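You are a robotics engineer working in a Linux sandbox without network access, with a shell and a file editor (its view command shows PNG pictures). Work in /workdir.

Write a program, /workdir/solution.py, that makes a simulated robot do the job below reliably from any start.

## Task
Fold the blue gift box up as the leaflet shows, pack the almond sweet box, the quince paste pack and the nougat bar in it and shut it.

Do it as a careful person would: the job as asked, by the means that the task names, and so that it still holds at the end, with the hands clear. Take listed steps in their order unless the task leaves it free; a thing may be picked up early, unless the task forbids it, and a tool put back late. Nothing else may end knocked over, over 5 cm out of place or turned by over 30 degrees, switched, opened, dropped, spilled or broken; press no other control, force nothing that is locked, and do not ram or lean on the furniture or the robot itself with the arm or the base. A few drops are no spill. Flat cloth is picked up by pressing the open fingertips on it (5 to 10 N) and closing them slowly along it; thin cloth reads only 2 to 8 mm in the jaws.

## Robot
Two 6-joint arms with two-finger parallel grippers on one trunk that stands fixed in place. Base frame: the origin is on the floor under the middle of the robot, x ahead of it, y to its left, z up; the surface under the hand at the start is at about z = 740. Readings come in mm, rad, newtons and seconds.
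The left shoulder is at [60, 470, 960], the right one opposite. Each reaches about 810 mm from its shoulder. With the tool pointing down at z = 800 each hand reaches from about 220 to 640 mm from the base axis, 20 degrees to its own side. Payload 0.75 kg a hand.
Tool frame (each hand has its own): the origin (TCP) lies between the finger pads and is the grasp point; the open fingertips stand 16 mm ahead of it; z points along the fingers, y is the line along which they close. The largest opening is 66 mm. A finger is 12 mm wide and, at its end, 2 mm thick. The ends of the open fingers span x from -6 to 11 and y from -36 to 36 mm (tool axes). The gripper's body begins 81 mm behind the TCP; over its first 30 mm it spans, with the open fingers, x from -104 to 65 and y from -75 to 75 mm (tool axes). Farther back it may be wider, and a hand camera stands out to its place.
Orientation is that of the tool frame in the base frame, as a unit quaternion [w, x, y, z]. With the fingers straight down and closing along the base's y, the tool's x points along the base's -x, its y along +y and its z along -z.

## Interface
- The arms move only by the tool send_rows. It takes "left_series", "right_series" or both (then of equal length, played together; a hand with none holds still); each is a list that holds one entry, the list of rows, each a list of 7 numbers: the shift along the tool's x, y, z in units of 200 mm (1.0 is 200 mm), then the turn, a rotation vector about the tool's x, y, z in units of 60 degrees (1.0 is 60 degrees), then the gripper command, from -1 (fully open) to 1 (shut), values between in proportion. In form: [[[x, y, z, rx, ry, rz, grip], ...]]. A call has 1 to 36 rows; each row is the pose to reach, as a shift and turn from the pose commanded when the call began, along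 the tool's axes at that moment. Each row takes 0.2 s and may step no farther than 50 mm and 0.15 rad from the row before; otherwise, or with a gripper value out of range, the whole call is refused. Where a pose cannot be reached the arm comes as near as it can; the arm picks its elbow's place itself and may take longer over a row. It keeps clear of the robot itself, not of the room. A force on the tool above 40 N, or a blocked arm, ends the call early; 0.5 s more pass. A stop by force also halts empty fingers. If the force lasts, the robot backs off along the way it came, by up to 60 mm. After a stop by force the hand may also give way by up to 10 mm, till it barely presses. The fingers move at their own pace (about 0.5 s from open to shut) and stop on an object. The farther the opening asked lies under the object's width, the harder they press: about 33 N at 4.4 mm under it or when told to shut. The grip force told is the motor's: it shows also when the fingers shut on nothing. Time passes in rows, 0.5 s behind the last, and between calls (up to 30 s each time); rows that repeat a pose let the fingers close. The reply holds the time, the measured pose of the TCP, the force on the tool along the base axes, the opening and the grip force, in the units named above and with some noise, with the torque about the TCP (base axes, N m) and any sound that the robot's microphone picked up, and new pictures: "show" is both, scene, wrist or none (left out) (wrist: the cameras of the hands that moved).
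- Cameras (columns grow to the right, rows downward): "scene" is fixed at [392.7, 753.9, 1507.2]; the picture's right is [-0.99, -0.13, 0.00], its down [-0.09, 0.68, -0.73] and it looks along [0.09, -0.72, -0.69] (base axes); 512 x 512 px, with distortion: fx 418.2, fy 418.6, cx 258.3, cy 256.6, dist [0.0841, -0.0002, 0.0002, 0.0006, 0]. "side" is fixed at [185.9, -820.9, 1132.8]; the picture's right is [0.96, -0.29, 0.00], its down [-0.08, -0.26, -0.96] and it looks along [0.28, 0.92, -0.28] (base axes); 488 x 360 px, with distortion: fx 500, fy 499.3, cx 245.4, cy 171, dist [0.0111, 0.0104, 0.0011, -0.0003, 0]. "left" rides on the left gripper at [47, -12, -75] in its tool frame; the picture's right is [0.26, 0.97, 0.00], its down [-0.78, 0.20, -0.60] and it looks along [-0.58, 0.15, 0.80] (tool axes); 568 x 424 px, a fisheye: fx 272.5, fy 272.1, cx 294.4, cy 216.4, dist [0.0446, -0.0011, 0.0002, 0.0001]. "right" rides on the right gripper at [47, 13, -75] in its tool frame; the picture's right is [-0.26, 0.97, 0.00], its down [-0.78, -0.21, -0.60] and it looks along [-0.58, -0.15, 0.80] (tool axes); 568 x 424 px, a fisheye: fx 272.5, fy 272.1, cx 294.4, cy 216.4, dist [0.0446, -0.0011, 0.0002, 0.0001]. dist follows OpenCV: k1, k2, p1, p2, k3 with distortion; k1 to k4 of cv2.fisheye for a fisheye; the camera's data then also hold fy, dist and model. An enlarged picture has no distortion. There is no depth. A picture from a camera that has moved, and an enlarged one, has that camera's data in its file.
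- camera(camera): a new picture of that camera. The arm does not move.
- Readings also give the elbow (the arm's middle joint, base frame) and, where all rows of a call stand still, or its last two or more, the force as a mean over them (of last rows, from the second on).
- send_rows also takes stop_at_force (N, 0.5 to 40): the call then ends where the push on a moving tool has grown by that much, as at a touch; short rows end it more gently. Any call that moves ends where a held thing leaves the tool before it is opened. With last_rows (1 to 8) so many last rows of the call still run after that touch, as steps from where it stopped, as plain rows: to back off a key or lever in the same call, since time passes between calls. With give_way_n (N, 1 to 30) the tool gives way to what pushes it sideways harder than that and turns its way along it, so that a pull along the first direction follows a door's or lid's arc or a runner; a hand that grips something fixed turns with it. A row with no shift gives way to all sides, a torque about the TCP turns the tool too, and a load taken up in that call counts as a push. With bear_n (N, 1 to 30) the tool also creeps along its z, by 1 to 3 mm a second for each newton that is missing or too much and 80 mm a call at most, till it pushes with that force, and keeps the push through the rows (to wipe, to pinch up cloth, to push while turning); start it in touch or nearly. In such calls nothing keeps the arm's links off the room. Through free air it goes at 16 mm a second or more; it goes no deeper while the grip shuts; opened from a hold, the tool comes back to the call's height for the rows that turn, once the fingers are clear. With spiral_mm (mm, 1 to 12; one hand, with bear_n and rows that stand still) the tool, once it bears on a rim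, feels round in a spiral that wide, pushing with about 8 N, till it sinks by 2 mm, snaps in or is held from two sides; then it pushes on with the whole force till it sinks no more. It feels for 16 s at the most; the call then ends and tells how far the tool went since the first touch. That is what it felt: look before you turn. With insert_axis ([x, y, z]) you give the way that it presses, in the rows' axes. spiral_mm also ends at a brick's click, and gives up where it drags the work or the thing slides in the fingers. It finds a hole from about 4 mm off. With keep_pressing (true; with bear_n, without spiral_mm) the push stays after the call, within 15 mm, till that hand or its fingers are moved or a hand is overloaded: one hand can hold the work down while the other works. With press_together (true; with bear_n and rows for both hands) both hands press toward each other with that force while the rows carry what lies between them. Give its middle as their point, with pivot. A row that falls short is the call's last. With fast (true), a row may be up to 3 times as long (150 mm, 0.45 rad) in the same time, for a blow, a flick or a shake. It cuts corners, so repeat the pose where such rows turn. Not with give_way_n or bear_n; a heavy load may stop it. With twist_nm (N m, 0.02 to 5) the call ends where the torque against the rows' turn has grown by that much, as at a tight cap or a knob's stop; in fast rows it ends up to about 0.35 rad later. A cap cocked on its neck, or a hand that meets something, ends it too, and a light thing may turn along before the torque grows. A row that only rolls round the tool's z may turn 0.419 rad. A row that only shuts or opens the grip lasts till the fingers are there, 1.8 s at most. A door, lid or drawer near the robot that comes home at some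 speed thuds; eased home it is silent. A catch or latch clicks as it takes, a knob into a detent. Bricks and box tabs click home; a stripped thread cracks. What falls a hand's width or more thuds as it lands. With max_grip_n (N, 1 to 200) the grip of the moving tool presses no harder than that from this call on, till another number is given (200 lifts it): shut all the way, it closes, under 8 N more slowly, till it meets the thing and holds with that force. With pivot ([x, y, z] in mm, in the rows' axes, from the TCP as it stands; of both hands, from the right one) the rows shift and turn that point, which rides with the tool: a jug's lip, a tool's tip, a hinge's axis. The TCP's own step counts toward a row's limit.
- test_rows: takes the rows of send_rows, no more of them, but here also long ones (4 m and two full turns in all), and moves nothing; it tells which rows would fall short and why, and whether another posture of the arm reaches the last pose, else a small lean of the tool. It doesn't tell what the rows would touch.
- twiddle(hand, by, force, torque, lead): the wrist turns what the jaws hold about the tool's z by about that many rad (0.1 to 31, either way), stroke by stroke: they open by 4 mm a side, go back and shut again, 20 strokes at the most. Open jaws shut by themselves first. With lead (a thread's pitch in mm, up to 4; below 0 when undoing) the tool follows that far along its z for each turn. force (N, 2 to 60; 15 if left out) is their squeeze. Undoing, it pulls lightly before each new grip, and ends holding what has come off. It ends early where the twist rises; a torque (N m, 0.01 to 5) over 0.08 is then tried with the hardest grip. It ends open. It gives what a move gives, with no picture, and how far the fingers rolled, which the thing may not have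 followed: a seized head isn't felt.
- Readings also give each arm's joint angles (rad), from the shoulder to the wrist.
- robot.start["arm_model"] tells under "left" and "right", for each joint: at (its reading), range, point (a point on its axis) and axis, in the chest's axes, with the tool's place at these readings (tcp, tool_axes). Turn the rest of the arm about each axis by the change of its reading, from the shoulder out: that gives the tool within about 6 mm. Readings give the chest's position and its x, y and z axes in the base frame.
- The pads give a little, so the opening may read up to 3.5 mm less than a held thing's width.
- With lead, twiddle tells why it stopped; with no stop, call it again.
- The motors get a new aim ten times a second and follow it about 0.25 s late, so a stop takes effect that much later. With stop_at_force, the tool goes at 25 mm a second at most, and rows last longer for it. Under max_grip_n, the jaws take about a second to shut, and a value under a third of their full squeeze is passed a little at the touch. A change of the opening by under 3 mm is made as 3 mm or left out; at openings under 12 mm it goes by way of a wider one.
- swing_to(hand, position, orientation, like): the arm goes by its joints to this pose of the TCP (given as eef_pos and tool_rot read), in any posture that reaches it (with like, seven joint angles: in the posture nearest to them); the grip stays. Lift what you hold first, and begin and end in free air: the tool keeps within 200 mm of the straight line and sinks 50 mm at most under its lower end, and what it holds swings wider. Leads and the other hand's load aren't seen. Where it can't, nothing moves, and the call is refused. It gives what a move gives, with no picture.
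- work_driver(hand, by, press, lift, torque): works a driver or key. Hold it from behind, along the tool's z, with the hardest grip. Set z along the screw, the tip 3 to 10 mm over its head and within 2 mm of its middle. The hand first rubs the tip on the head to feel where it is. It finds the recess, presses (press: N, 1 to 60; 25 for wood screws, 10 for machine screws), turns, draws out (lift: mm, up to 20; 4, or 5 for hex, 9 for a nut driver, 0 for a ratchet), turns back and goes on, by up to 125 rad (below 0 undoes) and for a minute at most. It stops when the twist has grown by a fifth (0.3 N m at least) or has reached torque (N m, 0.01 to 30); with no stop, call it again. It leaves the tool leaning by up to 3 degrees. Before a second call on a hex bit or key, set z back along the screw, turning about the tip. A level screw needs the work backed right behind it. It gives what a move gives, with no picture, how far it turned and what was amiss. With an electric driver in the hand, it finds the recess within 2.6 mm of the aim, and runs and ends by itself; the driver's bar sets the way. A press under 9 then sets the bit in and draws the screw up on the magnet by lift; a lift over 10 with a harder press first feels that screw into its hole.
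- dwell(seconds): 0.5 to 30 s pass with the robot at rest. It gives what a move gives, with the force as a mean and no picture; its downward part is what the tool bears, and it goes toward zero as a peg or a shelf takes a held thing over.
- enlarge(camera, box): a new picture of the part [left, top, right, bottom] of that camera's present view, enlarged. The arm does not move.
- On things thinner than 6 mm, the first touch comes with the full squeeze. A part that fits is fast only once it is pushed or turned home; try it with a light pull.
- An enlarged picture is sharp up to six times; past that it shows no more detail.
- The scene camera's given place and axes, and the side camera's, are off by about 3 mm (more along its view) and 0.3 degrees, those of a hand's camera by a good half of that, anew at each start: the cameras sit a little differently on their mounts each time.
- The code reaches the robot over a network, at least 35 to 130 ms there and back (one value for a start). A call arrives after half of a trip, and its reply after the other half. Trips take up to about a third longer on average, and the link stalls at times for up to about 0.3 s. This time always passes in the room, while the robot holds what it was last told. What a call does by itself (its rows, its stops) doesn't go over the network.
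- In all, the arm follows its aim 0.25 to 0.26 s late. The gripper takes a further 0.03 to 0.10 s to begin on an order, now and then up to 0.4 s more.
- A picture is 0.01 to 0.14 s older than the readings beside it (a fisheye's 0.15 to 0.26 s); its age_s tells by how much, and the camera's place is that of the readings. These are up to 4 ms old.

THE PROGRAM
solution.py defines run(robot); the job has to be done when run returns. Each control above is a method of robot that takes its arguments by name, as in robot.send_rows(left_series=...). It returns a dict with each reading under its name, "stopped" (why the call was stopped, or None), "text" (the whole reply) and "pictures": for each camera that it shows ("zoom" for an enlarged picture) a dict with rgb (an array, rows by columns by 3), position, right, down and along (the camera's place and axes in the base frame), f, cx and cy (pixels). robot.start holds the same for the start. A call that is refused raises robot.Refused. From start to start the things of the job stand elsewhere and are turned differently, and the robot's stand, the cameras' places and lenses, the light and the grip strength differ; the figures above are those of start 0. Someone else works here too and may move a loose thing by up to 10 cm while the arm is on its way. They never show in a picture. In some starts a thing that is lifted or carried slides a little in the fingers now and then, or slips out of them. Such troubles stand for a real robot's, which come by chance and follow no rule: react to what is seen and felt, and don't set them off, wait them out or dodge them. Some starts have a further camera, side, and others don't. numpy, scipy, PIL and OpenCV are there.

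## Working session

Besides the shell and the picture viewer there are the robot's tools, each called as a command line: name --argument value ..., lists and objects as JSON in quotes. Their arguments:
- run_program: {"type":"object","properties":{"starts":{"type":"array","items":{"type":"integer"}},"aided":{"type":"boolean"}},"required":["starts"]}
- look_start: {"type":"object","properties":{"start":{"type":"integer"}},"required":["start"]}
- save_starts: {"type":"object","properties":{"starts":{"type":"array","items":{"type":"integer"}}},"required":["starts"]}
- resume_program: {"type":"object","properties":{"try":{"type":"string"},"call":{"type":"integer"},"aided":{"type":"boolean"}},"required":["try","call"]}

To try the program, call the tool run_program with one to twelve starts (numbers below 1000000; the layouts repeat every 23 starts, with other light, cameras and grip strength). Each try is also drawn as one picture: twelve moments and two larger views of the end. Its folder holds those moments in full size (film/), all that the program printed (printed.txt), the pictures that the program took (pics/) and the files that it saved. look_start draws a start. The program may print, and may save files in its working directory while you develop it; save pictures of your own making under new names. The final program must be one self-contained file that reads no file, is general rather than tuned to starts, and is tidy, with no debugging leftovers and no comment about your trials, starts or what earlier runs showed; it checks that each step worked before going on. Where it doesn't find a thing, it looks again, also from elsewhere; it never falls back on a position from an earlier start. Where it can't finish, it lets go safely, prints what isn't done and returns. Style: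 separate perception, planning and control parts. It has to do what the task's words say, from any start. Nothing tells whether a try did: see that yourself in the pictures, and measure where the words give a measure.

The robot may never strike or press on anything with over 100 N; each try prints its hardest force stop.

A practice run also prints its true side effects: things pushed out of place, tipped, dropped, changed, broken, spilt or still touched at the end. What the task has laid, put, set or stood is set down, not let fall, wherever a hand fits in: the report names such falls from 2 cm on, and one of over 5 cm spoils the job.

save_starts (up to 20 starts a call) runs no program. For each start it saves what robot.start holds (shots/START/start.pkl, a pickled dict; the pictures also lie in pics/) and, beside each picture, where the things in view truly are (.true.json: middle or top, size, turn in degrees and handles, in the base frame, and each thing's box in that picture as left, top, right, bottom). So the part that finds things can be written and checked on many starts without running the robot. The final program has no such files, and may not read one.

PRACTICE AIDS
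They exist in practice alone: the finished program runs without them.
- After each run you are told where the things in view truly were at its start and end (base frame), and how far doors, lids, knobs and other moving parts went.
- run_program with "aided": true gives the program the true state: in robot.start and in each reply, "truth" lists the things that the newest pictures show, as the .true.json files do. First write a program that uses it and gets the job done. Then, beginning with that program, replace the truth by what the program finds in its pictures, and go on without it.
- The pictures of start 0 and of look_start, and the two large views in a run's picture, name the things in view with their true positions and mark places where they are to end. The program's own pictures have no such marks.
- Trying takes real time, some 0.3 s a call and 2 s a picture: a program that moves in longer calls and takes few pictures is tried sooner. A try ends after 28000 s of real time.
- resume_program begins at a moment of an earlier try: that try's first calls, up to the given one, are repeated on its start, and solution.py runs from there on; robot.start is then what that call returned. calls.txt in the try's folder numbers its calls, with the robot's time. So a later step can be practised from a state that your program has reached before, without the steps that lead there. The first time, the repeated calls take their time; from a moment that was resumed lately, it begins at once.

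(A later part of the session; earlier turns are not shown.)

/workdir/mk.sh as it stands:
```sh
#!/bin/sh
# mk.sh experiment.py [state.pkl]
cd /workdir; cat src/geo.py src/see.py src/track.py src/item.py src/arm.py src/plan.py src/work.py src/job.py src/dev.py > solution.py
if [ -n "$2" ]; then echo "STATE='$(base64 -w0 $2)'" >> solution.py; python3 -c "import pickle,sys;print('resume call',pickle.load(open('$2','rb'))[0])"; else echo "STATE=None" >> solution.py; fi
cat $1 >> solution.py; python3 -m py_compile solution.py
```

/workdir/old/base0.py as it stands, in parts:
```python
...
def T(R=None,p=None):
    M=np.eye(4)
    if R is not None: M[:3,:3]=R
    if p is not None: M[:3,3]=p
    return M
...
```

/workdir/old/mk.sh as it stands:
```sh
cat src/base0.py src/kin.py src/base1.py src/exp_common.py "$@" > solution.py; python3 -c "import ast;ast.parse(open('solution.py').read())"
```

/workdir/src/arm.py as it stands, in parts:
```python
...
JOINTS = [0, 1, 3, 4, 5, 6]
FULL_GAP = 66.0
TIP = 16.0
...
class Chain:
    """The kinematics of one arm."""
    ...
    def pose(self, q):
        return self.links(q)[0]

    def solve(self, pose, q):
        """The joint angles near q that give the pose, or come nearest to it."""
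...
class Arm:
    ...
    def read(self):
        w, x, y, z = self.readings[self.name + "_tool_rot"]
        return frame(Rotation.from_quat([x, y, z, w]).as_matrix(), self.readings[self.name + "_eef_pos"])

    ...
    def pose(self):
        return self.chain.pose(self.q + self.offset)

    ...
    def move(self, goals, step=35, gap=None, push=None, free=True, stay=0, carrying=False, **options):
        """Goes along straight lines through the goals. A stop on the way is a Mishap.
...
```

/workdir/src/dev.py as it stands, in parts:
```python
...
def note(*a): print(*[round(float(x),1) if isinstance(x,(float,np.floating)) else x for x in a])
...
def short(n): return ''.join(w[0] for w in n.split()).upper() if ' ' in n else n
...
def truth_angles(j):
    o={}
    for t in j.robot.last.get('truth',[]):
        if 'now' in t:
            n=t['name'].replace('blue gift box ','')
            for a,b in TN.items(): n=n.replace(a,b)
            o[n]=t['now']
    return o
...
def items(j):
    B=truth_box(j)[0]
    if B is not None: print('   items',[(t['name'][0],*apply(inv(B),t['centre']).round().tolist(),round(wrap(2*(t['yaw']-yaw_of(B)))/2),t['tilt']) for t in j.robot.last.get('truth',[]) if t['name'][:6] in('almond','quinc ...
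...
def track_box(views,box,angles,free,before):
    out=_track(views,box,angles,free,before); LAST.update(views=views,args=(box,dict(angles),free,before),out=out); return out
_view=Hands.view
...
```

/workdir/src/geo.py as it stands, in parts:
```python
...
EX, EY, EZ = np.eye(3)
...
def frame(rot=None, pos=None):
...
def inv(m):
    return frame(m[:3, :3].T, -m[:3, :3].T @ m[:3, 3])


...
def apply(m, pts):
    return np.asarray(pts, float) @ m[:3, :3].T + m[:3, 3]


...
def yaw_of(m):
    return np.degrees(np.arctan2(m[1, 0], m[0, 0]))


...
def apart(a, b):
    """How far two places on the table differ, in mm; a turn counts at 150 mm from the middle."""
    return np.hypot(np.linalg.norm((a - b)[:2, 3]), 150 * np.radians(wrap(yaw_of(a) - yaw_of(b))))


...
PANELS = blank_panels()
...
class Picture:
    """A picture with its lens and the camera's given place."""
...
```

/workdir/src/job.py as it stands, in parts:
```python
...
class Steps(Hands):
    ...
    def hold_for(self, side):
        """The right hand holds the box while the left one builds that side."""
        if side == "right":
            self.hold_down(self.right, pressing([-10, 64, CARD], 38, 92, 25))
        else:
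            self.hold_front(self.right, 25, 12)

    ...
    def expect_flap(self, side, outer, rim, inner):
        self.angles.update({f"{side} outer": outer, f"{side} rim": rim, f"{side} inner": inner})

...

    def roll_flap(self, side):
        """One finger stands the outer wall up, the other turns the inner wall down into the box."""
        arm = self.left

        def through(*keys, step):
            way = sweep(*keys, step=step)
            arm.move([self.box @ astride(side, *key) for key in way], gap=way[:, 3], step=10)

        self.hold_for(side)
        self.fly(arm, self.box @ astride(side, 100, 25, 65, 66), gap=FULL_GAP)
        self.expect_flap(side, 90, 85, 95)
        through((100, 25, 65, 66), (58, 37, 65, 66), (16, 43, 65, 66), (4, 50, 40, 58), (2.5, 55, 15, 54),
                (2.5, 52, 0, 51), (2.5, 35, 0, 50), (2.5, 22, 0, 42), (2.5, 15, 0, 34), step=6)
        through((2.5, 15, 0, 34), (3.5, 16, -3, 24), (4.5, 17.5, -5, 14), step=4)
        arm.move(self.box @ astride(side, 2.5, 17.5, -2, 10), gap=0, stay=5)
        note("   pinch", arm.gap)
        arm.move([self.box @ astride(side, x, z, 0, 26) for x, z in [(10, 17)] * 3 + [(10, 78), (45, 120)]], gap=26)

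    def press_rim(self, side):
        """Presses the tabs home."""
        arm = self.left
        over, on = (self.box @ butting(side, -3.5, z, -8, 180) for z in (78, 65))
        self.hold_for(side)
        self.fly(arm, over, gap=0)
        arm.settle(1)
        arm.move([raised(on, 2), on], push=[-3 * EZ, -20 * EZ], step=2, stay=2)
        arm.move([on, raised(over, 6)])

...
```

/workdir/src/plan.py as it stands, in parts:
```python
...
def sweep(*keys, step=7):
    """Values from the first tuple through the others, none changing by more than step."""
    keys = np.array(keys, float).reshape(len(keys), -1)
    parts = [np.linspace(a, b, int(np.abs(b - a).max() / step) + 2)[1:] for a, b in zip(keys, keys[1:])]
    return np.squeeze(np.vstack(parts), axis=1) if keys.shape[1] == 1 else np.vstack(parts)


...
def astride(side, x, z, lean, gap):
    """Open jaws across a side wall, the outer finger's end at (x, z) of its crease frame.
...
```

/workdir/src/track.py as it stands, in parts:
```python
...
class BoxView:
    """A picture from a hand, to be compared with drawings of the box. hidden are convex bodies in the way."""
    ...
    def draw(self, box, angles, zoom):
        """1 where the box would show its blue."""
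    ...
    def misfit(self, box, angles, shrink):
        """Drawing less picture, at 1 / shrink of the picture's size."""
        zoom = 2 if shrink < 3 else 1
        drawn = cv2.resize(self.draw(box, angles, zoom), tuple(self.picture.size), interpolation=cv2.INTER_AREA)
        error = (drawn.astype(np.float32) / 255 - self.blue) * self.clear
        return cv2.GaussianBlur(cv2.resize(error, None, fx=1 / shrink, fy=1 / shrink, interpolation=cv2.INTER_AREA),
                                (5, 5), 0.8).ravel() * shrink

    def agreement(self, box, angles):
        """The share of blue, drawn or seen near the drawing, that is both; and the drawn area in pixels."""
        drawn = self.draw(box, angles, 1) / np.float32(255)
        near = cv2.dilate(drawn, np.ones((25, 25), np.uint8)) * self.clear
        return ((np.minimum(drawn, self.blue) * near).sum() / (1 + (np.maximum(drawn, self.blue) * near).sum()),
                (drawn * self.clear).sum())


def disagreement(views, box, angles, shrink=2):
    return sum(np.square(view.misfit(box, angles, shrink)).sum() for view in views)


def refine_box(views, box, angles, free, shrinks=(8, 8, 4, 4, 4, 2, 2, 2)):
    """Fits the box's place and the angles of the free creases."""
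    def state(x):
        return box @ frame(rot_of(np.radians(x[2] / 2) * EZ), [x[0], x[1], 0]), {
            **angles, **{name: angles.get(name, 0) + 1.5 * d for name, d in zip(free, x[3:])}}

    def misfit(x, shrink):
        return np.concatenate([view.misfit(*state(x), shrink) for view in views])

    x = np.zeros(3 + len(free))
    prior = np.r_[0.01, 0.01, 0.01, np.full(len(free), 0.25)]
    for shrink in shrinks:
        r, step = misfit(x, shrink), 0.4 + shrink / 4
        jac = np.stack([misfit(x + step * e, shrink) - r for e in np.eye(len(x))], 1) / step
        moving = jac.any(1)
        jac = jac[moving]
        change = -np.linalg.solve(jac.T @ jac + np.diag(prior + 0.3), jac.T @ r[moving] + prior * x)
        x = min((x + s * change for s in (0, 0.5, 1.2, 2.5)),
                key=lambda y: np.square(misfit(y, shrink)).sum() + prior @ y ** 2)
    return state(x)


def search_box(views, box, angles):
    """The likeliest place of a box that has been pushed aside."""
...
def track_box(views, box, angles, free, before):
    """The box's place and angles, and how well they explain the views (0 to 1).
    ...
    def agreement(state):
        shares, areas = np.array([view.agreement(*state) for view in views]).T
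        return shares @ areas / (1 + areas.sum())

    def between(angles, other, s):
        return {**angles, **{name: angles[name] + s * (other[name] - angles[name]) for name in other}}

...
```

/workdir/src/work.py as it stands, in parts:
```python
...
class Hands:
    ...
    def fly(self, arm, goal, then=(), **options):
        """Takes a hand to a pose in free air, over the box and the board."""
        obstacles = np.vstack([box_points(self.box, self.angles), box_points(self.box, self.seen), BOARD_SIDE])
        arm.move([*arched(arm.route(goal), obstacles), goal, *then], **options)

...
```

resume_program --try "062_start2" --call 340 --aided true

```text
start 2: the program ran to its end; ended at 743 s after 11 calls; force stops 0; side effects: sweet box is still touched; sweet box right side is still touched; sweet box right inner is still touched; picture: runs/063_start2/film.png
truly, at the start (base frame, mm): blue gift box middle [387.0, 148.0, 741.0], turned -126.0 degrees; almond sweet box middle [348.0, -175.0, 761.0], turned 18.0 degrees; blue gift box inside top [390.0, 146.0, 743.0], turned -126.0 degrees; quince paste pack middle [371.0, -259.0, 761.0], turned 9.0 degrees; nougat bar middle [392.0, -336.0, 762.0], turned 19.0 degrees; sweets board middle [370.0, -254.0, 746.0], turned 15.0 degrees; blue gift box right lid wing middle [471.0, -35.0, 741.0], turned to 0.0 degrees (shut 90.0, open 0.0); blue gift box right back ear middle [393.0, 8.0, 741.0], turned to 0.0 degrees (shut 90.0, open 0.0); blue gift box right front ear middle [252.0, 109.0, 741.0], turned to -0.0 degrees (shut 90.0, open 0.0); blue gift box right inner wall middle [277.0, -6.0, 741.0], turned to 0.0 degrees (shut 90.0, open 0.0); blue gift box right outer wall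 middle [317.0, 50.0, 741.0], turned to -0.0 degrees (shut 90.0, open 0.0); blue gift box right wall top middle [297.0, 22.0, 741.0], turned to 0.0 degrees (shut 90.0, open 0.0); blue gift box front wall middle [315.0, 199.0, 741.0], turned to 0.0 degrees (shut 90.0, open 0.0); blue gift box back wall middle [458.0, 97.0, 741.0], turned to -0.0 degrees (shut 90.0, open 0.0); blue gift box lid middle [529.0, 47.0, 741.0], turned to -0.0 degrees (shut 90.0, open 0.0); blue gift box tuck flap middle [596.0, -1.0, 741.0], turned to -0.0 degrees (shut 90.0, open 0.0)
truly, at the end (base frame, mm): blue gift box middle [368.0, 223.0, 741.0], turned 68.0 degrees; almond sweet box middle [348.0, -175.0, 761.0], turned 18.0 degrees; blue gift box inside top [365.0, 224.0, 743.0], turned 68.0 degrees; quince paste pack middle [371.0, -259.0, 761.0], turned 9.0 degrees; nougat bar middle [392.0, -336.0, 762.0], turned 19.0 degrees; blue gift box right outer wall middle [402.0, 304.0, 773.0], turned to 90.3 degrees (shut 90.0, open 0.0); blue gift box right inner wall middle [400.0, 298.0, 776.0], turned to 112.6 degrees (shut 90.0, open 0.0); blue gift box right front ear middle [433.0, 288.0, 775.0], turned to 89.8 degrees (shut 90.0, open 0.0); blue gift box right wall top middle [401.0, 301.0, 806.0], turned to 67.4 degrees (shut 90.0, open 0.0); blue gift box right back ear middle [368.0, 315.0, 775.0], turned to 89.9 degrees (shut 90.0, open 0.0); blue gift box left outer wall middle [323.0, 112.0, 742.0], turned to 0.1 degrees (shut 90.0, open 0.0); blue gift box left front ear middle [397.0, 97.0, 770.0], turned to -35.3 degrees (shut 90.0, open 0.0); blue gift box front wall middle [424.0, 200.0, 772.0], turned to 82.9 degrees (shut 90.0, open 0.0); blue gift box left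 wall top middle [309.0, 79.0, 742.0], turned to -0.6 degrees (shut 90.0, open 0.0); blue gift box left back ear middle [258.0, 156.0, 769.0], turned to -42.3 degrees (shut 90.0, open 0.0); blue gift box back wall middle [312.0, 246.0, 773.0], turned to 82.6 degrees (shut 90.0, open 0.0)
truly, parts that move: blue gift box right lid wing turns from 90 (shut) to 0 (open) degrees: 0 at the start, 0 to 0.6 on the way, 0.5 at the end; blue gift box right back ear turns from 90 (shut) to 0 (open) degrees: 0 at the start, -76.4 to 150.5 on the way, 89.9 at the end; blue gift box right front ear turns from 90 (shut) to 0 (open) degrees: -0 at the start, -63.9 to 145.2 on the way, 89.8 at the end; blue gift box right inner wall turns from 90 (shut) to 0 (open) degrees: 0 at the start, 0 to 112.6 on the way, 112.6 at the end; blue gift box right outer wall turns from 90 (shut) to 0 (open) degrees: -0 at the start, -0.2 to 92.5 on the way, 90.3 at the end; blue gift box right wall top turns from 90 (shut) to 0 (open) degrees: 0 at the start, -2 to 79.3 on the way, 67.4 at the end; blue gift box front wall turns from 90 (shut) to 0 (open) degrees: 0 at the start, 0 to 156.6 on the way, 82.9 at the end; blue gift box back wall turns from 90 (shut) to 0 (open) degrees: -0 at the start, -0.1 to 161.8 on the way, 82.6 at the end
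#342 (2.5, 52, 0, 51) l [ -6.9 -66.9  54.4] F [ 6 -1  3] g52 dB [-1  1  0]  front=82 RI=43 RO=86 RR=70
      {'RI': 43, 'RR': 70, 'RO': 86, 'RFE': 89, 'RBE': 90, 'front': 82, 'back': 82}
#343 (2.5, 35, 0, 50) l [ -8.  -65.4  38.3] F [ 0 -1  3] g50 dB [-1  1  0]  RI=50 RO=88 RR=78
      {'RI': 50, 'RR': 78, 'RO': 88, 'RFE': 89, 'RBE': 90, 'front': 82, 'back': 82}
#344 (2.5, 15, 0, 34) l [ -6.2 -71.9  15.9] F [0 0 4] g34 dB [-1  1  0]  RFE=91 RI=75 RR=79
      {'RI': 75, 'RO': 89, 'RFE': 91, 'RR': 79, 'RBE': 91, 'front': 83, 'back': 82}
#345 (3.5, 16, -3, 24) l [ -6.3 -79.1  15.1] F [2 0 0] g24 dB [-1  1  0]  RFE=89 RI=88
      {'RI': 88, 'RO': 89, 'RFE': 89, 'RR': 79, 'RBE': 89, 'front': 83, 'back': 83}
#346 (4.5, 17.5, -5, 14) l [ -7.3 -85.7  17.2] F [ 1  0 -4] g14 dB [-1  1  0]  RI=109 RR=70
      {'RO': 90, 'RI': 109, 'RFE': 90, 'RR': 70, 'RBE': 90, 'front': 83, 'back': 83}
#347 pinch l [ -7.3 -84.4  17.5] F [-6  3  0] g8 dB [0 1 0]  RI=112 RO=90 RR=68
      {'RO': 90, 'RI': 112, 'RFE': 90, 'RR': 68, 'RBE': 90, 'front': 83, 'back': 83}
```

```bash
cd /workdir && cat > x/g1.py <<'EOF'
def experiment(j):
    arm=j.left; side='right'
    def through(*keys, step=6):
        way = sweep(*keys, step=step)
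        arm.move([j.box @ astride(side, *key) for key in way], gap=way[:, 3], step=10); ang(keys[-1])
    def ang(t): a=truth_angles(j); print(t,apply(inv(j.box)@arm.pose,[0,0,TIP]),(j.box[:3,:3].T@arm.force).round(),'g',arm.gap,[(short(k),round(a.get(k,-1))) for k in('right outer','right rim','right inner','right front ear','right back ear','front','back')])
    j.fly(arm, j.box @ astride(side, 100, 25, 65, 66), gap=FULL_GAP)
    K=[(100, 25, 65, 66), (58, 37, 65, 66), (16, 43, 65, 66), (4, 50, 40, 58), (2.5, 55, 15, 54),(2.5, 52, 0, 51)]
    through(*K)
    K=[K[-1],(2.5,54,0,34),(2.5,54,0,24),(2.5,49,0,22),(2.5,44,0,22),(2.5,38,0,24),(2.5,15,0,36)]
    for a,b in zip(K,K[1:]): through(a,b,step=4)
    through(K[-1], (3.5, 16, -3, 24), step=4)
    through((3.5, 16, -3, 24), (4.5, 17.5, -5, 14), step=4)
    arm.move(j.box @ astride(side, 2.5, 17.5, -2, 10), gap=0, stay=5,max_grip_n=9); ang('pinch')
    arm.move(j.box @ astride(side, 2.5, 14, -2, 10), push=-12*EZ, stay=1); ang('down')
    arm.move(j.box @ astride(side, 2.5, 10, -2, 10), push=-16*EZ, stay=1); ang('down')
EOF
sh mk.sh x/g1.py runs/062_start2/state_0340.pkl
```

```text
resume call 340
```

resume_program --try "062_start2" --call 340 --aided true

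```text
start 2: the program ran to its end; ended at 759 s after 19 calls; force stops 0; side effects: sweet box is still touched; sweet box right side is still touched; sweet box right inner is still touched; picture: runs/064_start2/film.png
truly, at the start (base frame, mm): blue gift box middle [387.0, 148.0, 741.0], turned -126.0 degrees; almond sweet box middle [348.0, -175.0, 761.0], turned 18.0 degrees; blue gift box inside top [390.0, 146.0, 743.0], turned -126.0 degrees; quince paste pack middle [371.0, -259.0, 761.0], turned 9.0 degrees; nougat bar middle [392.0, -336.0, 762.0], turned 19.0 degrees; sweets board middle [370.0, -254.0, 746.0], turned 15.0 degrees; blue gift box right lid wing middle [471.0, -35.0, 741.0], turned to 0.0 degrees (shut 90.0, open 0.0); blue gift box right back ear middle [393.0, 8.0, 741.0], turned to 0.0 degrees (shut 90.0, open 0.0); blue gift box right front ear middle [252.0, 109.0, 741.0], turned to -0.0 degrees (shut 90.0, open 0.0); blue gift box right inner wall middle [277.0, -6.0, 741.0], turned to 0.0 degrees (shut 90.0, open 0.0); blue gift box right outer wall middle [317.0, 50.0, 741.0], turned to -0.0 degrees (shut 90.0, open 0.0); blue gift box right wall top middle [297.0, 22.0, 741.0], turned to 0.0 degrees (shut 90.0, open 0.0); blue gift box front wall middle [315.0, 199.0, 741.0], turned to 0.0 degrees (shut 90.0, open 0.0); blue gift box back wall middle [458.0, 97.0, 741.0], turned to -0.0 degrees (shut 90.0, open 0.0); blue gift box lid middle [529.0, 47.0, 741.0], turned to -0.0 degrees (shut 90.0, open 0.0); blue gift box tuck flap middle [596.0, -1.0, 741.0], turned to -0.0 degrees (shut 90.0, open 0.0)
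truly, at the end (base frame, mm): blue gift box middle [368.0, 222.0, 741.0], turned 67.0 degrees; almond sweet box middle [348.0, -175.0, 761.0], turned 18.0 degrees; blue gift box inside top [364.0, 224.0, 743.0], turned 67.0 degrees; quince paste pack middle [371.0, -259.0, 761.0], turned 9.0 degrees; nougat bar middle [392.0, -336.0, 762.0], turned 19.0 degrees; blue gift box right outer wall middle [402.0, 304.0, 773.0], turned to 90.3 degrees (shut 90.0, open 0.0); blue gift box right inner wall middle [399.0, 298.0, 775.0], turned to 99.9 degrees (shut 90.0, open 0.0); blue gift box right front ear middle [432.0, 288.0, 774.0], turned to 89.8 degrees (shut 90.0, open 0.0); blue gift box right wall top middle [400.0, 301.0, 805.0], turned to 80.4 degrees (shut 90.0, open 0.0); blue gift box right back ear middle [369.0, 314.0, 774.0], turned to 89.8 degrees (shut 90.0, open 0.0); blue gift box left outer wall middle [322.0, 112.0, 742.0], turned to 0.1 degrees (shut 90.0, open 0.0); blue gift box left front ear middle [396.0, 97.0, 770.0], turned to -35.2 degrees (shut 90.0, open 0.0); blue gift box front wall middle [423.0, 200.0, 773.0], turned to 85.3 degrees (shut 90.0, open 0.0); blue gift box left wall top middle [309.0, 79.0, 742.0], turned to -0.5 degrees (shut 90.0, open 0.0); blue gift box left back ear middle [258.0, 156.0, 770.0], turned to -42.2 degrees (shut 90.0, open 0.0); blue gift box back wall middle [313.0, 245.0, 773.0], turned to 85.0 degrees (shut 90.0, open 0.0)
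truly, parts that move: blue gift box right lid wing turns from 90 (shut) to 0 (open) degrees: 0 at the start, 0 to 0 on the way, 0 at the end; blue gift box right back ear turns from 90 (shut) to 0 (open) degrees: 0 at the start, 0 to 90 on the way, 89.8 at the end; blue gift box right front ear turns from 90 (shut) to 0 (open) degrees: -0 at the start, -0 to 89.9 on the way, 89.8 at the end; blue gift box right inner wall turns from 90 (shut) to 0 (open) degrees: 0 at the start, 0 to 110 on the way, 99.9 at the end; blue gift box right outer wall turns from 90 (shut) to 0 (open) degrees: -0 at the start, -0 to 90.3 on the way, 90.3 at the end; blue gift box right wall top turns from 90 (shut) to 0 (open) degrees: 0 at the start, 0 to 85.6 on the way, 80.4 at the end; blue gift box front wall turns from 90 (shut) to 0 (open) degrees: 0 at the start, 0 to 85.3 on the way, 85.3 at the end; blue gift box back wall turns from 90 (shut) to 0 (open) degrees: -0 at the start, -0 to 85 on the way, 85 at the end
(2.5, 52, 0, 51) [ -7.6 -65.8  55.2] [ 4. -1.  2.] g 52.5 [('RO', 87), ('RR', 69), ('RI', 42), ('RFE', 89), ('RBE', 90), ('front', 82), ('back', 82)]
(2.5, 54, 0, 34) [ -7.8 -73.   55. ] [-1.  1. -3.] g 34.6 [('RO', 88), ('RR', 72), ('RI', 48), ('RFE', 89), ('RBE', 90), ('front', 82), ('back', 82)]
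(2.5, 54, 0, 24) [ -7.6 -78.5  55.5] [ 3.  1. -2.] g 23.4 [('RO', 88), ('RR', 78), ('RI', 54), ('RFE', 89), ('RBE', 89), ('front', 83), ('back', 82)]
(2.5, 49, 0, 22) [ -8.6 -79.1  52.3] [0. 0. 4.] g 21.1 [('RO', 89), ('RR', 84), ('RI', 58), ('RFE', 90), ('RBE', 90), ('front', 83), ('back', 83)]
(2.5, 44, 0, 22) [ -8.8 -79.1  47.8] [-2.  1.  7.] g 21.1 [('RO', 89), ('RR', 86), ('RI', 64), ('RFE', 90), ('RBE', 90), ('front', 83), ('back', 83)]
(2.5, 38, 0, 24) [ -5.7 -77.6  37. ] [-0.  2.  3.] g 24.1 [('RO', 89), ('RR', 85), ('RI', 70), ('RFE', 89), ('RBE', 89), ('front', 83), ('back', 83)]
(2.5, 15, 0, 36) [ -8.7 -73.   16.9] [-1.  0.  3.] g 37.0 [('RO', 89), ('RR', 86), ('RI', 68), ('RFE', 89), ('RBE', 89), ('front', 83), ('back', 83)]
(3.5, 16, -3, 24) [ -6.2 -78.4  16.2] [ 2. -0.  1.] g 24.4 [('RO', 89), ('RR', 79), ('RI', 87), ('RFE', 89), ('RBE', 89), ('front', 84), ('back', 84)]
(4.5, 17.5, -5, 14) [ -7.5 -84.9  17.2] [-3.  1. -2.] g 14.9 [('RO', 90), ('RR', 70), ('RI', 109), ('RFE', 90), ('RBE', 90), ('front', 84), ('back', 84)]
pinch [ -7.4 -84.2  17.4] [-6.  3. -1.] g 8.6 [('RO', 90), ('RR', 70), ('RI', 110), ('RFE', 90), ('RBE', 90), ('front', 84), ('back', 84)]
down [ -7.6 -84.4  16.5] [-2.  2. 16.] g 8.6 [('RO', 90), ('RR', 77), ('RI', 103), ('RFE', 90), ('RBE', 90), ('front', 84), ('back', 84)]
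   ! 359 heard: click, click
down [ -6.9 -84.1   9.8] [ 1.  2. 18.] g 8.9 [('RO', 90), ('RR', 80), ('RI', 100), ('RFE', 90), ('RBE', 90), ('front', 85), ('back', 85)]
```

```bash
cd /workdir && python3 - <<'EOF'
def sub(f,a,b):
    s=open(f).read(); assert s.count(a)==1,(f,a,s.count(a)); open(f,'w').write(s.replace(a,b))
s=open('src/job.py').read()
a=s.index('    def roll_flap('); b=s.index('    def press_rim(')
s=s[:a]+'''    def roll_flap(self, side):
        """One finger stands the outer wall up, the other turns the inner wall down into the box.

        The jaws close low and without pressing down, lest the tabs jam on the floor. Then they slide
        down the wall in a light pinch, which draws the tabs into their slots.
        """
        arm = self.left

        def through(*keys, step):
            way = sweep(*keys, step=step)
            arm.move([self.box @ astride(side, *key) for key in way], gap=way[:, 3], step=10)

        self.hold_for(side)
        self.fly(arm, self.box @ astride(side, 100, 25, 65, 66), gap=FULL_GAP)
        self.expect_flap(side, 90, 85, 95)
        through((100, 25, 65, 66), (58, 37, 65, 66), (16, 43, 65, 66), (4, 50, 40, 58), (2.5, 55, 15, 54),
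                (2.5, 53, 0, 50), step=6)
        through((2.5, 53, 0, 50), (2.5, 54, 0, 24), (2.5, 44, 0, 22), (2.5, 38, 0, 24), (2.5, 17, 0, 35), step=4)
        through((2.5, 17, 0, 35), (3.5, 18, -3, 24), (4.5, 20, -5, 14), step=4)
        arm.move(self.box @ astride(side, 2.5, 20, -2, 10), gap=0, stay=5, max_grip_n=9)
        note("   pinch", arm.gap)
        arm.move([self.box @ astride(side, 2.5, z, -2, 10) for z in (17, 10)], push=[-12 * EZ, -16 * EZ], step=3, stay=1)
        note("   down", apply(inv(self.box) @ arm.pose, TIP * EZ), arm.force)
        arm.move([self.box @ astride(side, x, z, 0, 26) for x, z in [(10, 14)] * 3 + [(10, 78), (45, 120)]], gap=26,
                 max_grip_n=200)

'''+s[b:]
open('src/job.py','w').write(s)
EOF
cat > tools/rl.py <<'EOF'
"""replay of recorded looks"""
import sys,glob,time
exec(open('/workdir/tools/lib.py').read())
def unpack(d):
    p=Picture.__new__(Picture); p.__dict__.update(d); p.rgb=cv2.imdecode(np.frombuffer(d['rgb'],np.uint8),1); return p
def load(f):
    d=pickle.load(open(f,'rb')); d['pictures']=[unpack(p) for p in d['pics']]
    if 'hidden' in d: d['views']=[BoxView(p,h) for p,h in zip(d['pictures'],d['hidden'])]
    return d
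def overlay(v,box,angles):
    im=v.picture.rgb[...,::-1].copy(); dr=v.draw(box,angles,1); e=cv2.morphologyEx(dr,cv2.MORPH_GRADIENT,np.ones((2,2),np.uint8))>0
    im[v.clear<.5]//=2; im[e]=(0,0,255); return im
def errs(d,out):
    b,a,s=out; e=inv(d['box'])@b; A={k:v for k,v in d['true'].items() if k in PANELS}
    return 'e(%.0f %.0f %.0f) %.3f '%(*e[:2,3],yaw_of(e),s)+' '.join(f'{short(k)}{a[k]-v:+.0f}' for k,v in A.items() if abs(a[k]-v)>5 and not k.endswith('rim'))
if __name__=='__main__':
    d=load(sys.argv[1]); A={**d['args'][1],**{k:v for k,v in d['true'].items() if k in PANELS}}
    print('args',np.r_[d['args'][0][:2,3],yaw_of(d['args'][0])],{short(k):round(v) for k,v in d['args'][1].items() if abs(v)>1},d['args'][3]); print('true',np.r_[d['box'][:2,3],yaw_of(d['box'])],{short(k):round(v) for k,v in d['true'].items() if abs(v)>1})
    print(errs(d,d['out']),'dis',disagreement(d['views'],*d['out'][:2]),'true',disagreement(d['views'],d['box'],A))
    r=refine_box(d['views'],d['box'],A,d['args'][2]); print('from truth',errs(d,(*r,0)),disagreement(d['views'],*r))
    cv2.imwrite('/workdir/view/m.png',np.vstack([np.hstack([overlay(v,*s) for v in d['views'][:2]]) for s in(d['out'][:2],r)]))
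EOF
python3 tools/rl.py runs/062_start2/look_0276.pkl
```

```text
args [366.3 218.5 158. ] {'front': 93, 'back': 93, 'lid': -33, 'tuck': 9, 'LFE': -36, 'LBE': -43, 'LI': 21, 'RFE': -40, 'RBE': -43, 'RI': 19} {}
true [367.1 219.7 157.9] {'tuck': 9, 'lid': -31, 'back': 86, 'LBE': -43, 'front': 93, 'LFE': -35, 'RBE': -43, 'RI': 20, 'RFE': -36}
e(13 -2 1) 0.925  dis 16376.84 true 6521.432
from truth e(1 -0 0) 0.000  6211.7217
```

View /workdir/view/m.png

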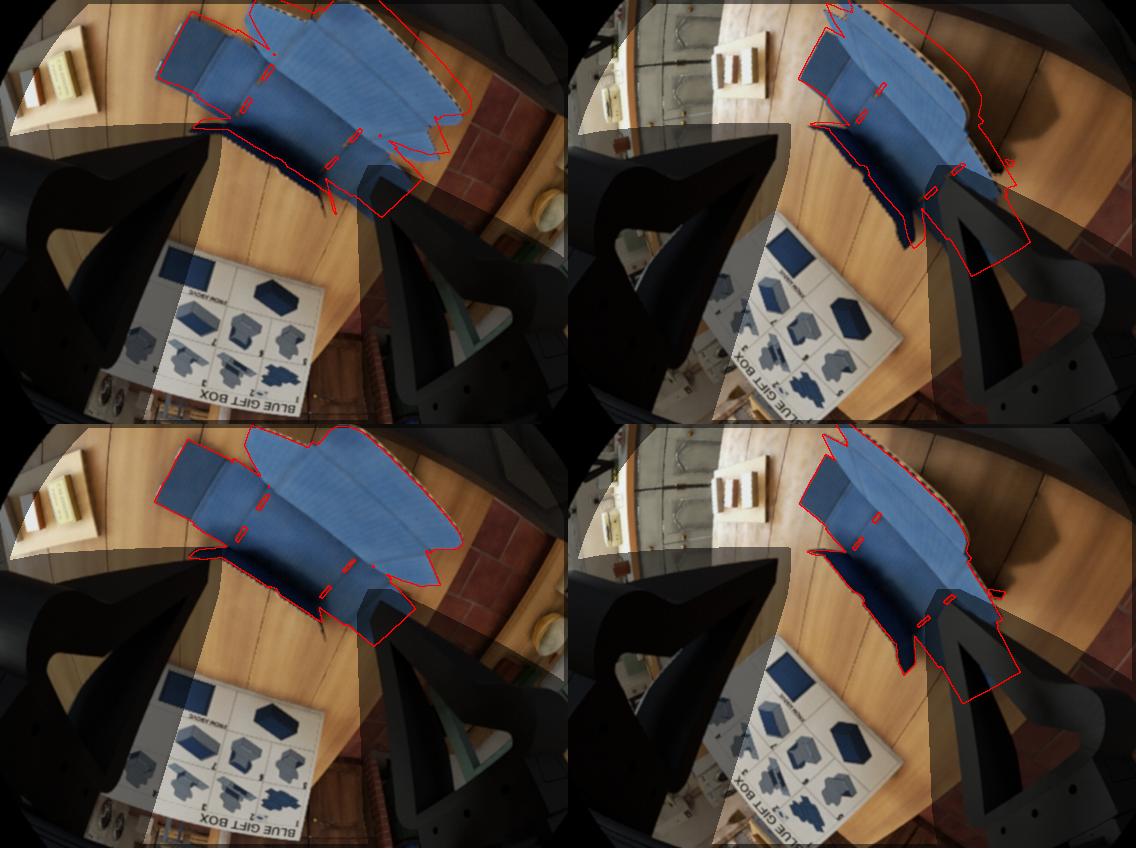

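```bash
cd /workdir && sed -i "s/    print(errs(d,d\['out'\])/    t=time.time(); d['out']=track_box(d['views'],*d['args']); print(time.time()-t)\n    print(errs(d,d['out'])/" tools/rl.py && sed -i "s/LAST.update(views=views,args=(box,dict(angles),free,before),out=out); return out/LAST.update(views=views,args=(box,dict(angles),free,before),out=(out[0],dict(out[1]),out[2])); return out/" src/dev.py && python3 tools/rl.py runs/062_start2/look_0276.pkl
```

```text
args [366.3 218.5 158. ] {'front': 93, 'back': 93, 'lid': -33, 'tuck': 9, 'LFE': -36, 'LBE': -43, 'LI': 21, 'RFE': -40, 'RBE': -43, 'RI': 19} {}
true [367.1 219.7 157.9] {'tuck': 9, 'lid': -31, 'back': 86, 'LBE': -43, 'front': 93, 'LFE': -35, 'RBE': -43, 'RI': 20, 'RFE': -36}
3.6227035522460938
e(13 -2 1) 0.925 lid-9 back+11 front-10 LFE-8 RI-6 RFE-15 dis 8226.043 true 6521.432
from truth e(1 -0 0) 0.000  6211.7217
```

View /workdir/view/m.png

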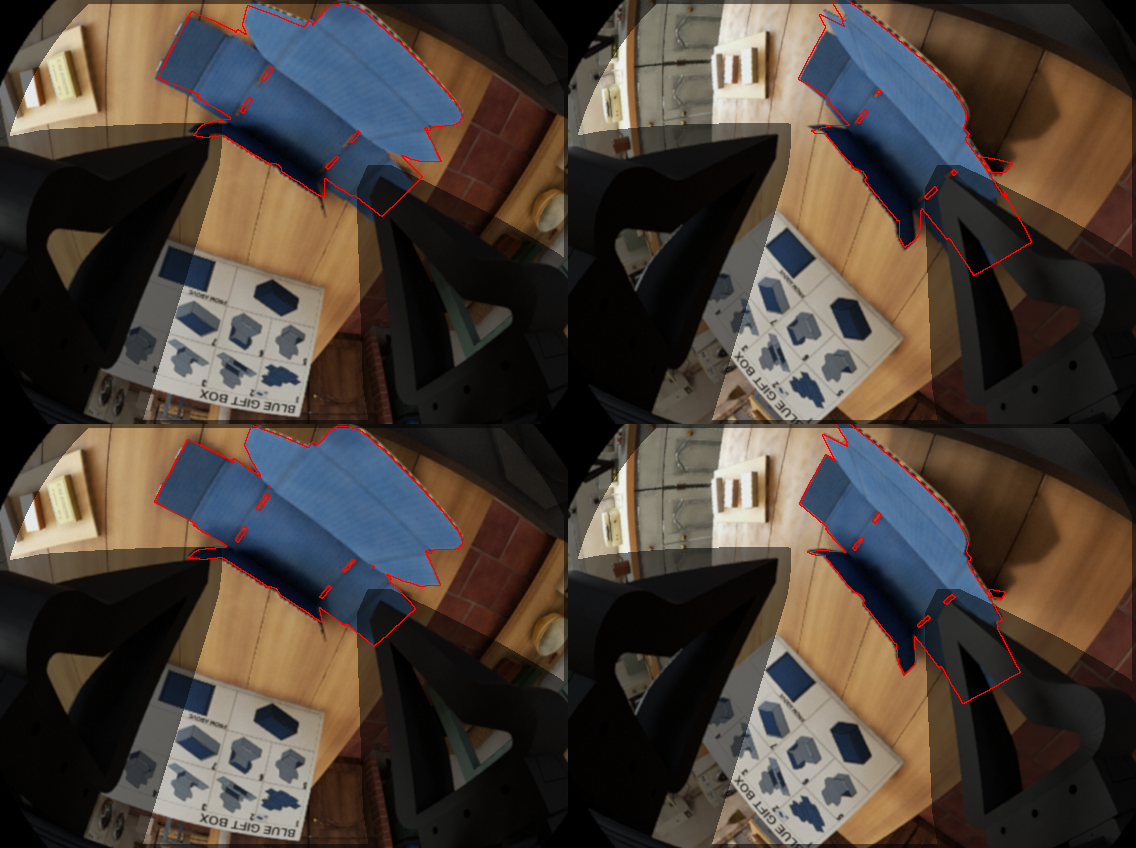

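```bash
cd /workdir && cat > tools/rl_all.py <<'EOF'
exec(open('/workdir/tools/rl.py').read().split("if __name__")[0])
from multiprocessing import Pool
cv2.setNumThreads(1)
def one(f):
    d=load(f)
    if d['box'] is None: return None
    t=time.process_time(); out=track_box(d['views'],*d['args']); t=time.process_time()-t
    return f[5:].replace('start','').replace('/look','').replace('.pkl',''),apart(d['box'],out[0]),errs(d,out),disagreement(d['views'],*out[:2]),t
if __name__=='__main__':
    lim=float(os.environ.get('LIM',4)); R=[r for r in Pool(2).map(one,sys.argv[1:]) if r]
    for r in R:
        if r[1]>lim or len(R)<14: print(r[0],r[2],'dis %.0f t%.1f'%r[3:])
    print('n',len(R),'mean %.2f'%np.mean([r[1] for r in R]),'dis %.0f'%np.mean([r[3] for r in R]),'t %.1f'%np.mean([r[4] for r in R]))
EOF
export OMP_NUM_THREADS=1 OPENBLAS_NUM_THREADS=1
HARD="runs/062_start1/look_0280.pkl runs/062_start2/look_0276.pkl runs/062_start2/look_0298.pkl runs/062_start14/look_0275.pkl runs/062_start14/look_0297.pkl runs/062_start20/look_0326.pkl runs/062_start20/look_0348.pkl runs/062_start2/look_0259.pkl runs/062_start1/look_0216.pkl runs/062_start1/look_0361.pkl"; echo $HARD > /tmp/hard
python3 tools/rl_all.py $HARD
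python3 - <<'EOF'
s=open('/workdir/src/track.py').read()
old=s[s.index("    x = np.zeros(3 + len(free))"):s.index("    return state(x)")]
new='''    def slope(x, r, axis, shrink):
        """Of the misfit along one axis, from a step that moves no edge farther than it is blurred."""
        step = 0.4 + shrink / 4
        for _ in range(3):
            change = misfit(x + step * axis, shrink) - r
            if np.abs(change).max() < 0.4 * shrink:
                break
            step /= 2.5
        return change / step

    x = np.zeros(3 + len(free))
    prior = np.r_[0.01, 0.01, 0.01, np.full(len(free), 0.25)]
    for shrink in shrinks:
        r = misfit(x, shrink)
        jac = np.stack([slope(x, r, axis, shrink) for axis in np.eye(len(x))], 1)
        moving = jac.any(1)
        jac = jac[moving]
        change = -np.linalg.solve(jac.T @ jac + np.diag(prior + 0.3), jac.T @ r[moving] + prior * x)
        x = min((x + s * change for s in (0, 0.5, 1.2, 2.5)),
                key=lambda y: np.square(misfit(y, shrink)).sum() + prior @ y ** 2)
'''
new=new.replace('''        step = 0.4 + shrink / 4
        for _ in range(3):
            change = misfit(x + step * axis, shrink) - r
            if np.abs(change).max() < 0.4 * shrink:
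                break
            step /= 2.5
''','''        for step in (0.4 + shrink / 4) * np.array([1, 0.4, 0.16]):
            change = misfit(x + step * axis, shrink) - r
            if np.abs(change).max() < 0.4 * shrink:
                break
''')
open('/workdir/src/track.py','w').write(s.replace(old,new))
EOF
python3 tools/rl_all.py $HARD
```

```text
062_1_0280 e(13 -1 2) 0.921 lid-18 back+16 front-12 RBE+14 RFE+29 RI+17 dis 10962 t7.3
062_2_0276 e(13 -2 1) 0.925 lid-9 back+11 front-10 LFE-8 RI-6 RFE-15 dis 8226 t4.0
062_2_0298 e(10 -1 1) 0.956 front-6 back+8 LI+12 RBE-85 lid-8 dis 6695 t6.9
062_14_0275 e(13 -1 2) 0.918 tuck-11 front-10 LFE-8 RBE+35 RFE-15 RI-6 dis 6066 t5.4
062_14_0297 e(14 -0 0) 0.948 front-11 back+11 LI+15 lid-10 dis 4992 t4.9
062_20_0326 e(10 -0 2) 0.931 tuck-7 LFE-9 RBE+27 RFE-14 dis 4191 t3.7
062_20_0348 e(15 -2 1) 0.927 front-9 back+8 tuck-6 dis 4335 t4.7
062_2_0259 e(2 0 0) 0.968 RBE+22 dis 7893 t3.3
062_1_0216 e(-1 0 0) 0.979 RFE-28 dis 6300 t2.5
062_1_0361 e(-4 -1 0) 0.973  dis 5497 t2.6
n 10 mean 9.87 dis 6516 t 4.5
062_1_0280 e(1 -0 1) 0.973  dis 6981 t4.3
062_2_0276 e(2 -1 0) 0.973 RFE-5 dis 6273 t2.8
062_2_0298 e(2 -1 0) 0.974 LI+5 RBE-81 dis 6016 t3.5
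062_14_0275 e(1 0 0) 0.975 RBE+24 dis 4010 t2.5
062_14_0297 e(1 0 -0) 0.977 LI+8 dis 3811 t3.1
062_20_0326 e(4 1 1) 0.964 LFE-7 RBE+24 dis 3137 t2.2
062_20_0348 e(4 -0 0) 0.966  dis 2984 t3.6
062_2_0259 e(1 0 0) 0.967 RBE+22 dis 7869 t3.6
062_1_0216 e(-1 0 0) 0.979 RFE-16 dis 6302 t2.8
062_1_0361 e(-2 -1 0) 0.975  dis 5427 t4.3
n 10 mean 2.23 dis 5281 t 3.3
```

```bash
cd /workdir && export OMP_NUM_THREADS=1 OPENBLAS_NUM_THREADS=1; cat > /tmp/p.py <<'EOF'
exec(open('/workdir/tools/rl.py').read().split("if __name__")[0])
ims=[]
for f,n in (('062_start2/look_0298','right back ear'),('062_start14/look_0297','right back ear'),('062_start1/look_0302','right back ear'),('062_start14/look_0275','right back ear'),('062_start2/look_0314','right front ear'),('062_start2/look_0259','right back ear')):
    d=load(f'runs/{f}.pkl'); b,a,s=track_box(d['views'],*d['args']); D=np.array([disagreement(d['views'],b,{**a,n:x}) for x in range(-70,121,10)])
    print(f,d['true'][n],round(a[n]),(D-D.min()).round().astype(int))
    if len(ims)<2: ims.append(np.hstack([overlay(v,b,{**a,n:d['true'][n]}) for v in d['views'][:2]]))
cv2.imwrite('view/m.png',np.vstack(ims))
EOF
python3 /tmp/p.py
```

```text
062_start2/look_0298 89.7 8 [33 38 39 31 30 30 29 32 26 38 41 39 37 39 38 21  0 43 69 78]
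062_start14/look_0297 89.6 90 [42 46 47 40 40 40 39 43 43 52 50 52 51 55 48 30  0 48 82 89]
062_start1/look_0302 89.0 88 [37 43 52 35 31 31 33 38 39 34 34 32 32 35 35 17  0 45 68 74]
062_start14/look_0275 -42.1 -18 [ 6 32 50 49 43  3  0 10 11 14 15 14 14 17 16 13 19 38 46 48]
062_start2/look_0314 86.2 88 [ 425  503  594  720  846  960 1048 1108 1020  887  724  563  426  303  199   87    0  108  132  143]
062_start2/look_0259 -42.8 -20 [ 42  63  53  14   8   0  63 118 103  74  61  55  53  50  51  49  47  70  74  61]
```

View /workdir/view/m.png

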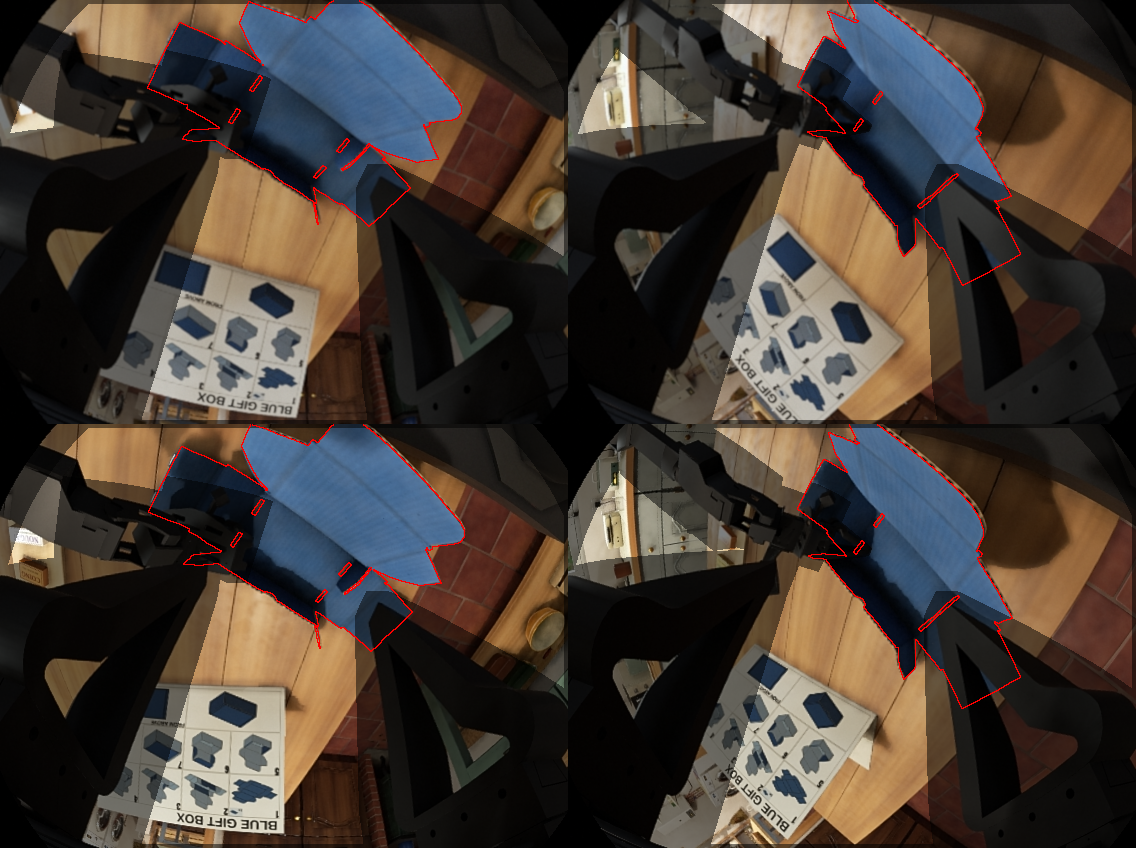

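```bash
cd /workdir && export OMP_NUM_THREADS=1 OPENBLAS_NUM_THREADS=1; python3 - <<'EOF'
s=open('/workdir/src/track.py').read()
old=s[s.index("    def between(angles, other, s):"):]
new='''    def resolved(place, found, margin):
        """Tries the doubtful creases at all angles; leaving the expected ones has to pay by margin."""
        for doubt in doubts[::-1]:
            span = max(10, *(abs(doubt[name] - angles[name]) for name in doubt))
            options = [{**found, **{name: angles[name] + s * (doubt[name] - angles[name]) for name in doubt}}
                       for s in np.arange(-21, span + 10, 3) / span]
            found = min([found] + options, key=lambda option: disagreement(views, place, option)
                        + margin * min(1, max(abs(option[name] - angles[name]) for name in doubt) / 30))
        return found

    def fitted(place):
        place, _ = refine_box(views, place, angles, [], (8, 8, 4, 4))
        return refine_box(views, place, resolved(place, angles, 60), free)

    options = [fitted(box)]
    if agreement(options[0]) < 0.96:
        options.append(fitted(search_box(views, box, angles)))
    place, found = min(options, key=lambda state: disagreement(views, *state))
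    best = refine_box(views, place, resolved(place, found, 12), free, (4, 4, 2, 2))
    return *best, agreement(best)
'''
open('/workdir/src/track.py','w').write(s.replace(old,new))
EOF
python3 tools/rl_all.py $(cat /tmp/hard); time LIM=3.5 python3 tools/rl_all.py runs/062_start{1,2,14}/look*.pkl runs/061_start{2,8}/look*.pkl
```

```text
062_1_0280 e(0 0 0) 0.972 RBE-6 dis 7006 t3.4
062_2_0276 e(2 -0 0) 0.975  dis 6234 t2.3
062_2_0298 e(1 -1 0) 0.977  dis 5970 t3.6
062_14_0275 e(2 0 -0) 0.976 LFE-5 RBE+26 dis 3999 t2.6
062_14_0297 e(1 0 0) 0.976 LI+6 dis 3823 t3.0
062_20_0326 e(4 1 1) 0.966 LFE-8 RBE+28 RFE-6 dis 3097 t2.3
062_20_0348 e(3 -0 0) 0.966  dis 2968 t3.4
062_2_0259 e(1 0 0) 0.970 RBE+6 dis 7849 t4.3
062_1_0216 e(-1 -0 0) 0.979 RFE-6 dis 6309 t2.9
062_1_0361 e(-2 -1 0) 0.975  dis 5438 t4.3
n 10 mean 1.93 dis 5269 t 3.2
n 85 mean 1.05 dis 5594 t 2.2
real	1m41.227s
user	3m13.725s
sys	0m1.201s
```

```bash
cd /workdir && sed -n 326,362p runs/062_start20/calls.txt | tr '\n' ';'; echo; sed -n 84,94p runs/062_start20/calls.txt | tr '\n' ';'; cat > /tmp/p.py <<'EOF'
exec(open('/workdir/tools/lib.py').read())
import glob
for s in (1,2,14,20):
  for f in sorted(glob.glob(f'runs/062_start{s}/state_*.pkl')):
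    n,st,arms,start,rd=pickle.load(open(f,'rb'))
    if st['holder']=='right':
        ch=Chain(start['arm_model']['right'],np.array(start['chest position'])); w,x,y,z=rd['right_tool_rot']; R=frame(Rotation.from_quat([x,y,z,w]).as_matrix(),rd['right_eef_pos'])
        q=ch.solve(R,np.array(rd['right_joint angles'])[JOINTS]); P=ch.pose(q+arms['right']['offset'])
        print(s,n,'F',np.array(rd['right_wrist_force']),'pose-goal',(P-arms['right']['goal'])[:3,3],np.degrees(arms['right']['offset']))
        if n>330: break
EOF
python3 /tmp/p.py
```

```text
326 641.2 s camera;327 649.0 s send_rows;328 653.3 s send_rows;329 654.4 s dwell;330 654.5 s camera;331 656.1 s send_rows;332 658.3 s send_rows;333 665.0 s send_rows;334 666.2 s send_rows;335 667.5 s send_rows;336 670.6 s send_rows;337 672.2 s send_rows;338 674.3 s send_rows;339 678.5 s send_rows;340 689.2 s dwell;341 692.6 s send_rows;342 694.1 s send_rows;343 700.2 s send_rows;344 701.4 s dwell;345 701.5 s camera;346 704.6 s send_rows;347 705.8 s dwell;348 705.9 s camera;349 717.6 s send_rows;350 718.9 s send_rows;351 721.9 s send_rows;352 723.4 s send_rows;353 725.0 s send_rows;354 726.3 s send_rows;355 728.2 s send_rows;356 729.6 s send_rows;357 730.9 s send_rows;358 732.7 s send_rows;359 739.4 s send_rows;360 741.3 s send_rows;361 742.4 s dwell;362 742.5 s camera;
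84 167.8 s dwell;85 167.9 s camera;86 171.9 s send_rows;87 173.0 s dwell;88 173.2 s camera;89 174.2 s send_rows;90 176.3 s send_rows;91 178.3 s send_rows;92 179.4 s send_rows;93 180.7 s send_rows;94 181.9 s send_rows;1 302 F [-2.7 -3.6 31.2] pose-goal [-0.2  3.7  0.1] [ 0.  -0.2 -0.2 -0.5  0.4  3.4]
1 318 F [-5.1 -8.4 27.6] pose-goal [0.3 4.1 0.3] [ 0.  -0.2 -0.2 -0.5  0.4  3.4]
1 332 F [-2.2 -4.4 29.9] pose-goal [ 0.7  4.8 -0. ] [ 0.  -0.2 -0.2 -0.5  0.4  3.4]
2 298 F [-0.7 -2.9 28.7] pose-goal [ 1.   1.  -0.9] [-0.8 -0.   0.2 -0.1  1.9 -1.3]
2 314 F [ 0.8 -1.5 28.7] pose-goal [ 1.2  1.1 -0.9] [-0.8 -0.   0.2 -0.1  1.9 -1.3]
2 326 F [ 1.1  0.3 29.7] pose-goal [ 1.1  1.2 -0.9] [-0.8 -0.   0.2 -0.1  1.9 -1.3]
2 340 F [ 0.6 -0.9 28.9] pose-goal [ 1.   1.5 -0.9] [-0.8 -0.   0.2 -0.1  1.9 -1.3]
14 297 F [ 0.4 -1.8 28.4] pose-goal [1.7 2.2 1. ] [ 1.  -0.1  0.  -3.   0.1 -0.3]
14 313 F [ 0.2 -0.1 29. ] pose-goal [1.9 2.3 1. ] [ 1.  -0.1  0.  -3.   0.1 -0.3]
14 325 F [ 0.6 -0.6 29.7] pose-goal [1.7 2.4 1. ] [ 1.  -0.1  0.  -3.   0.1 -0.3]
14 339 F [ 0.4 -0.9 28.5] pose-goal [1.5 2.5 0.8] [ 1.  -0.1  0.  -3.   0.1 -0.3]
20 348 F [ 0.1 -3.2 30.4] pose-goal [2.3 3.1 1.5] [-2.2 -0.7  0.4  2.8  3.   4.7]
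```

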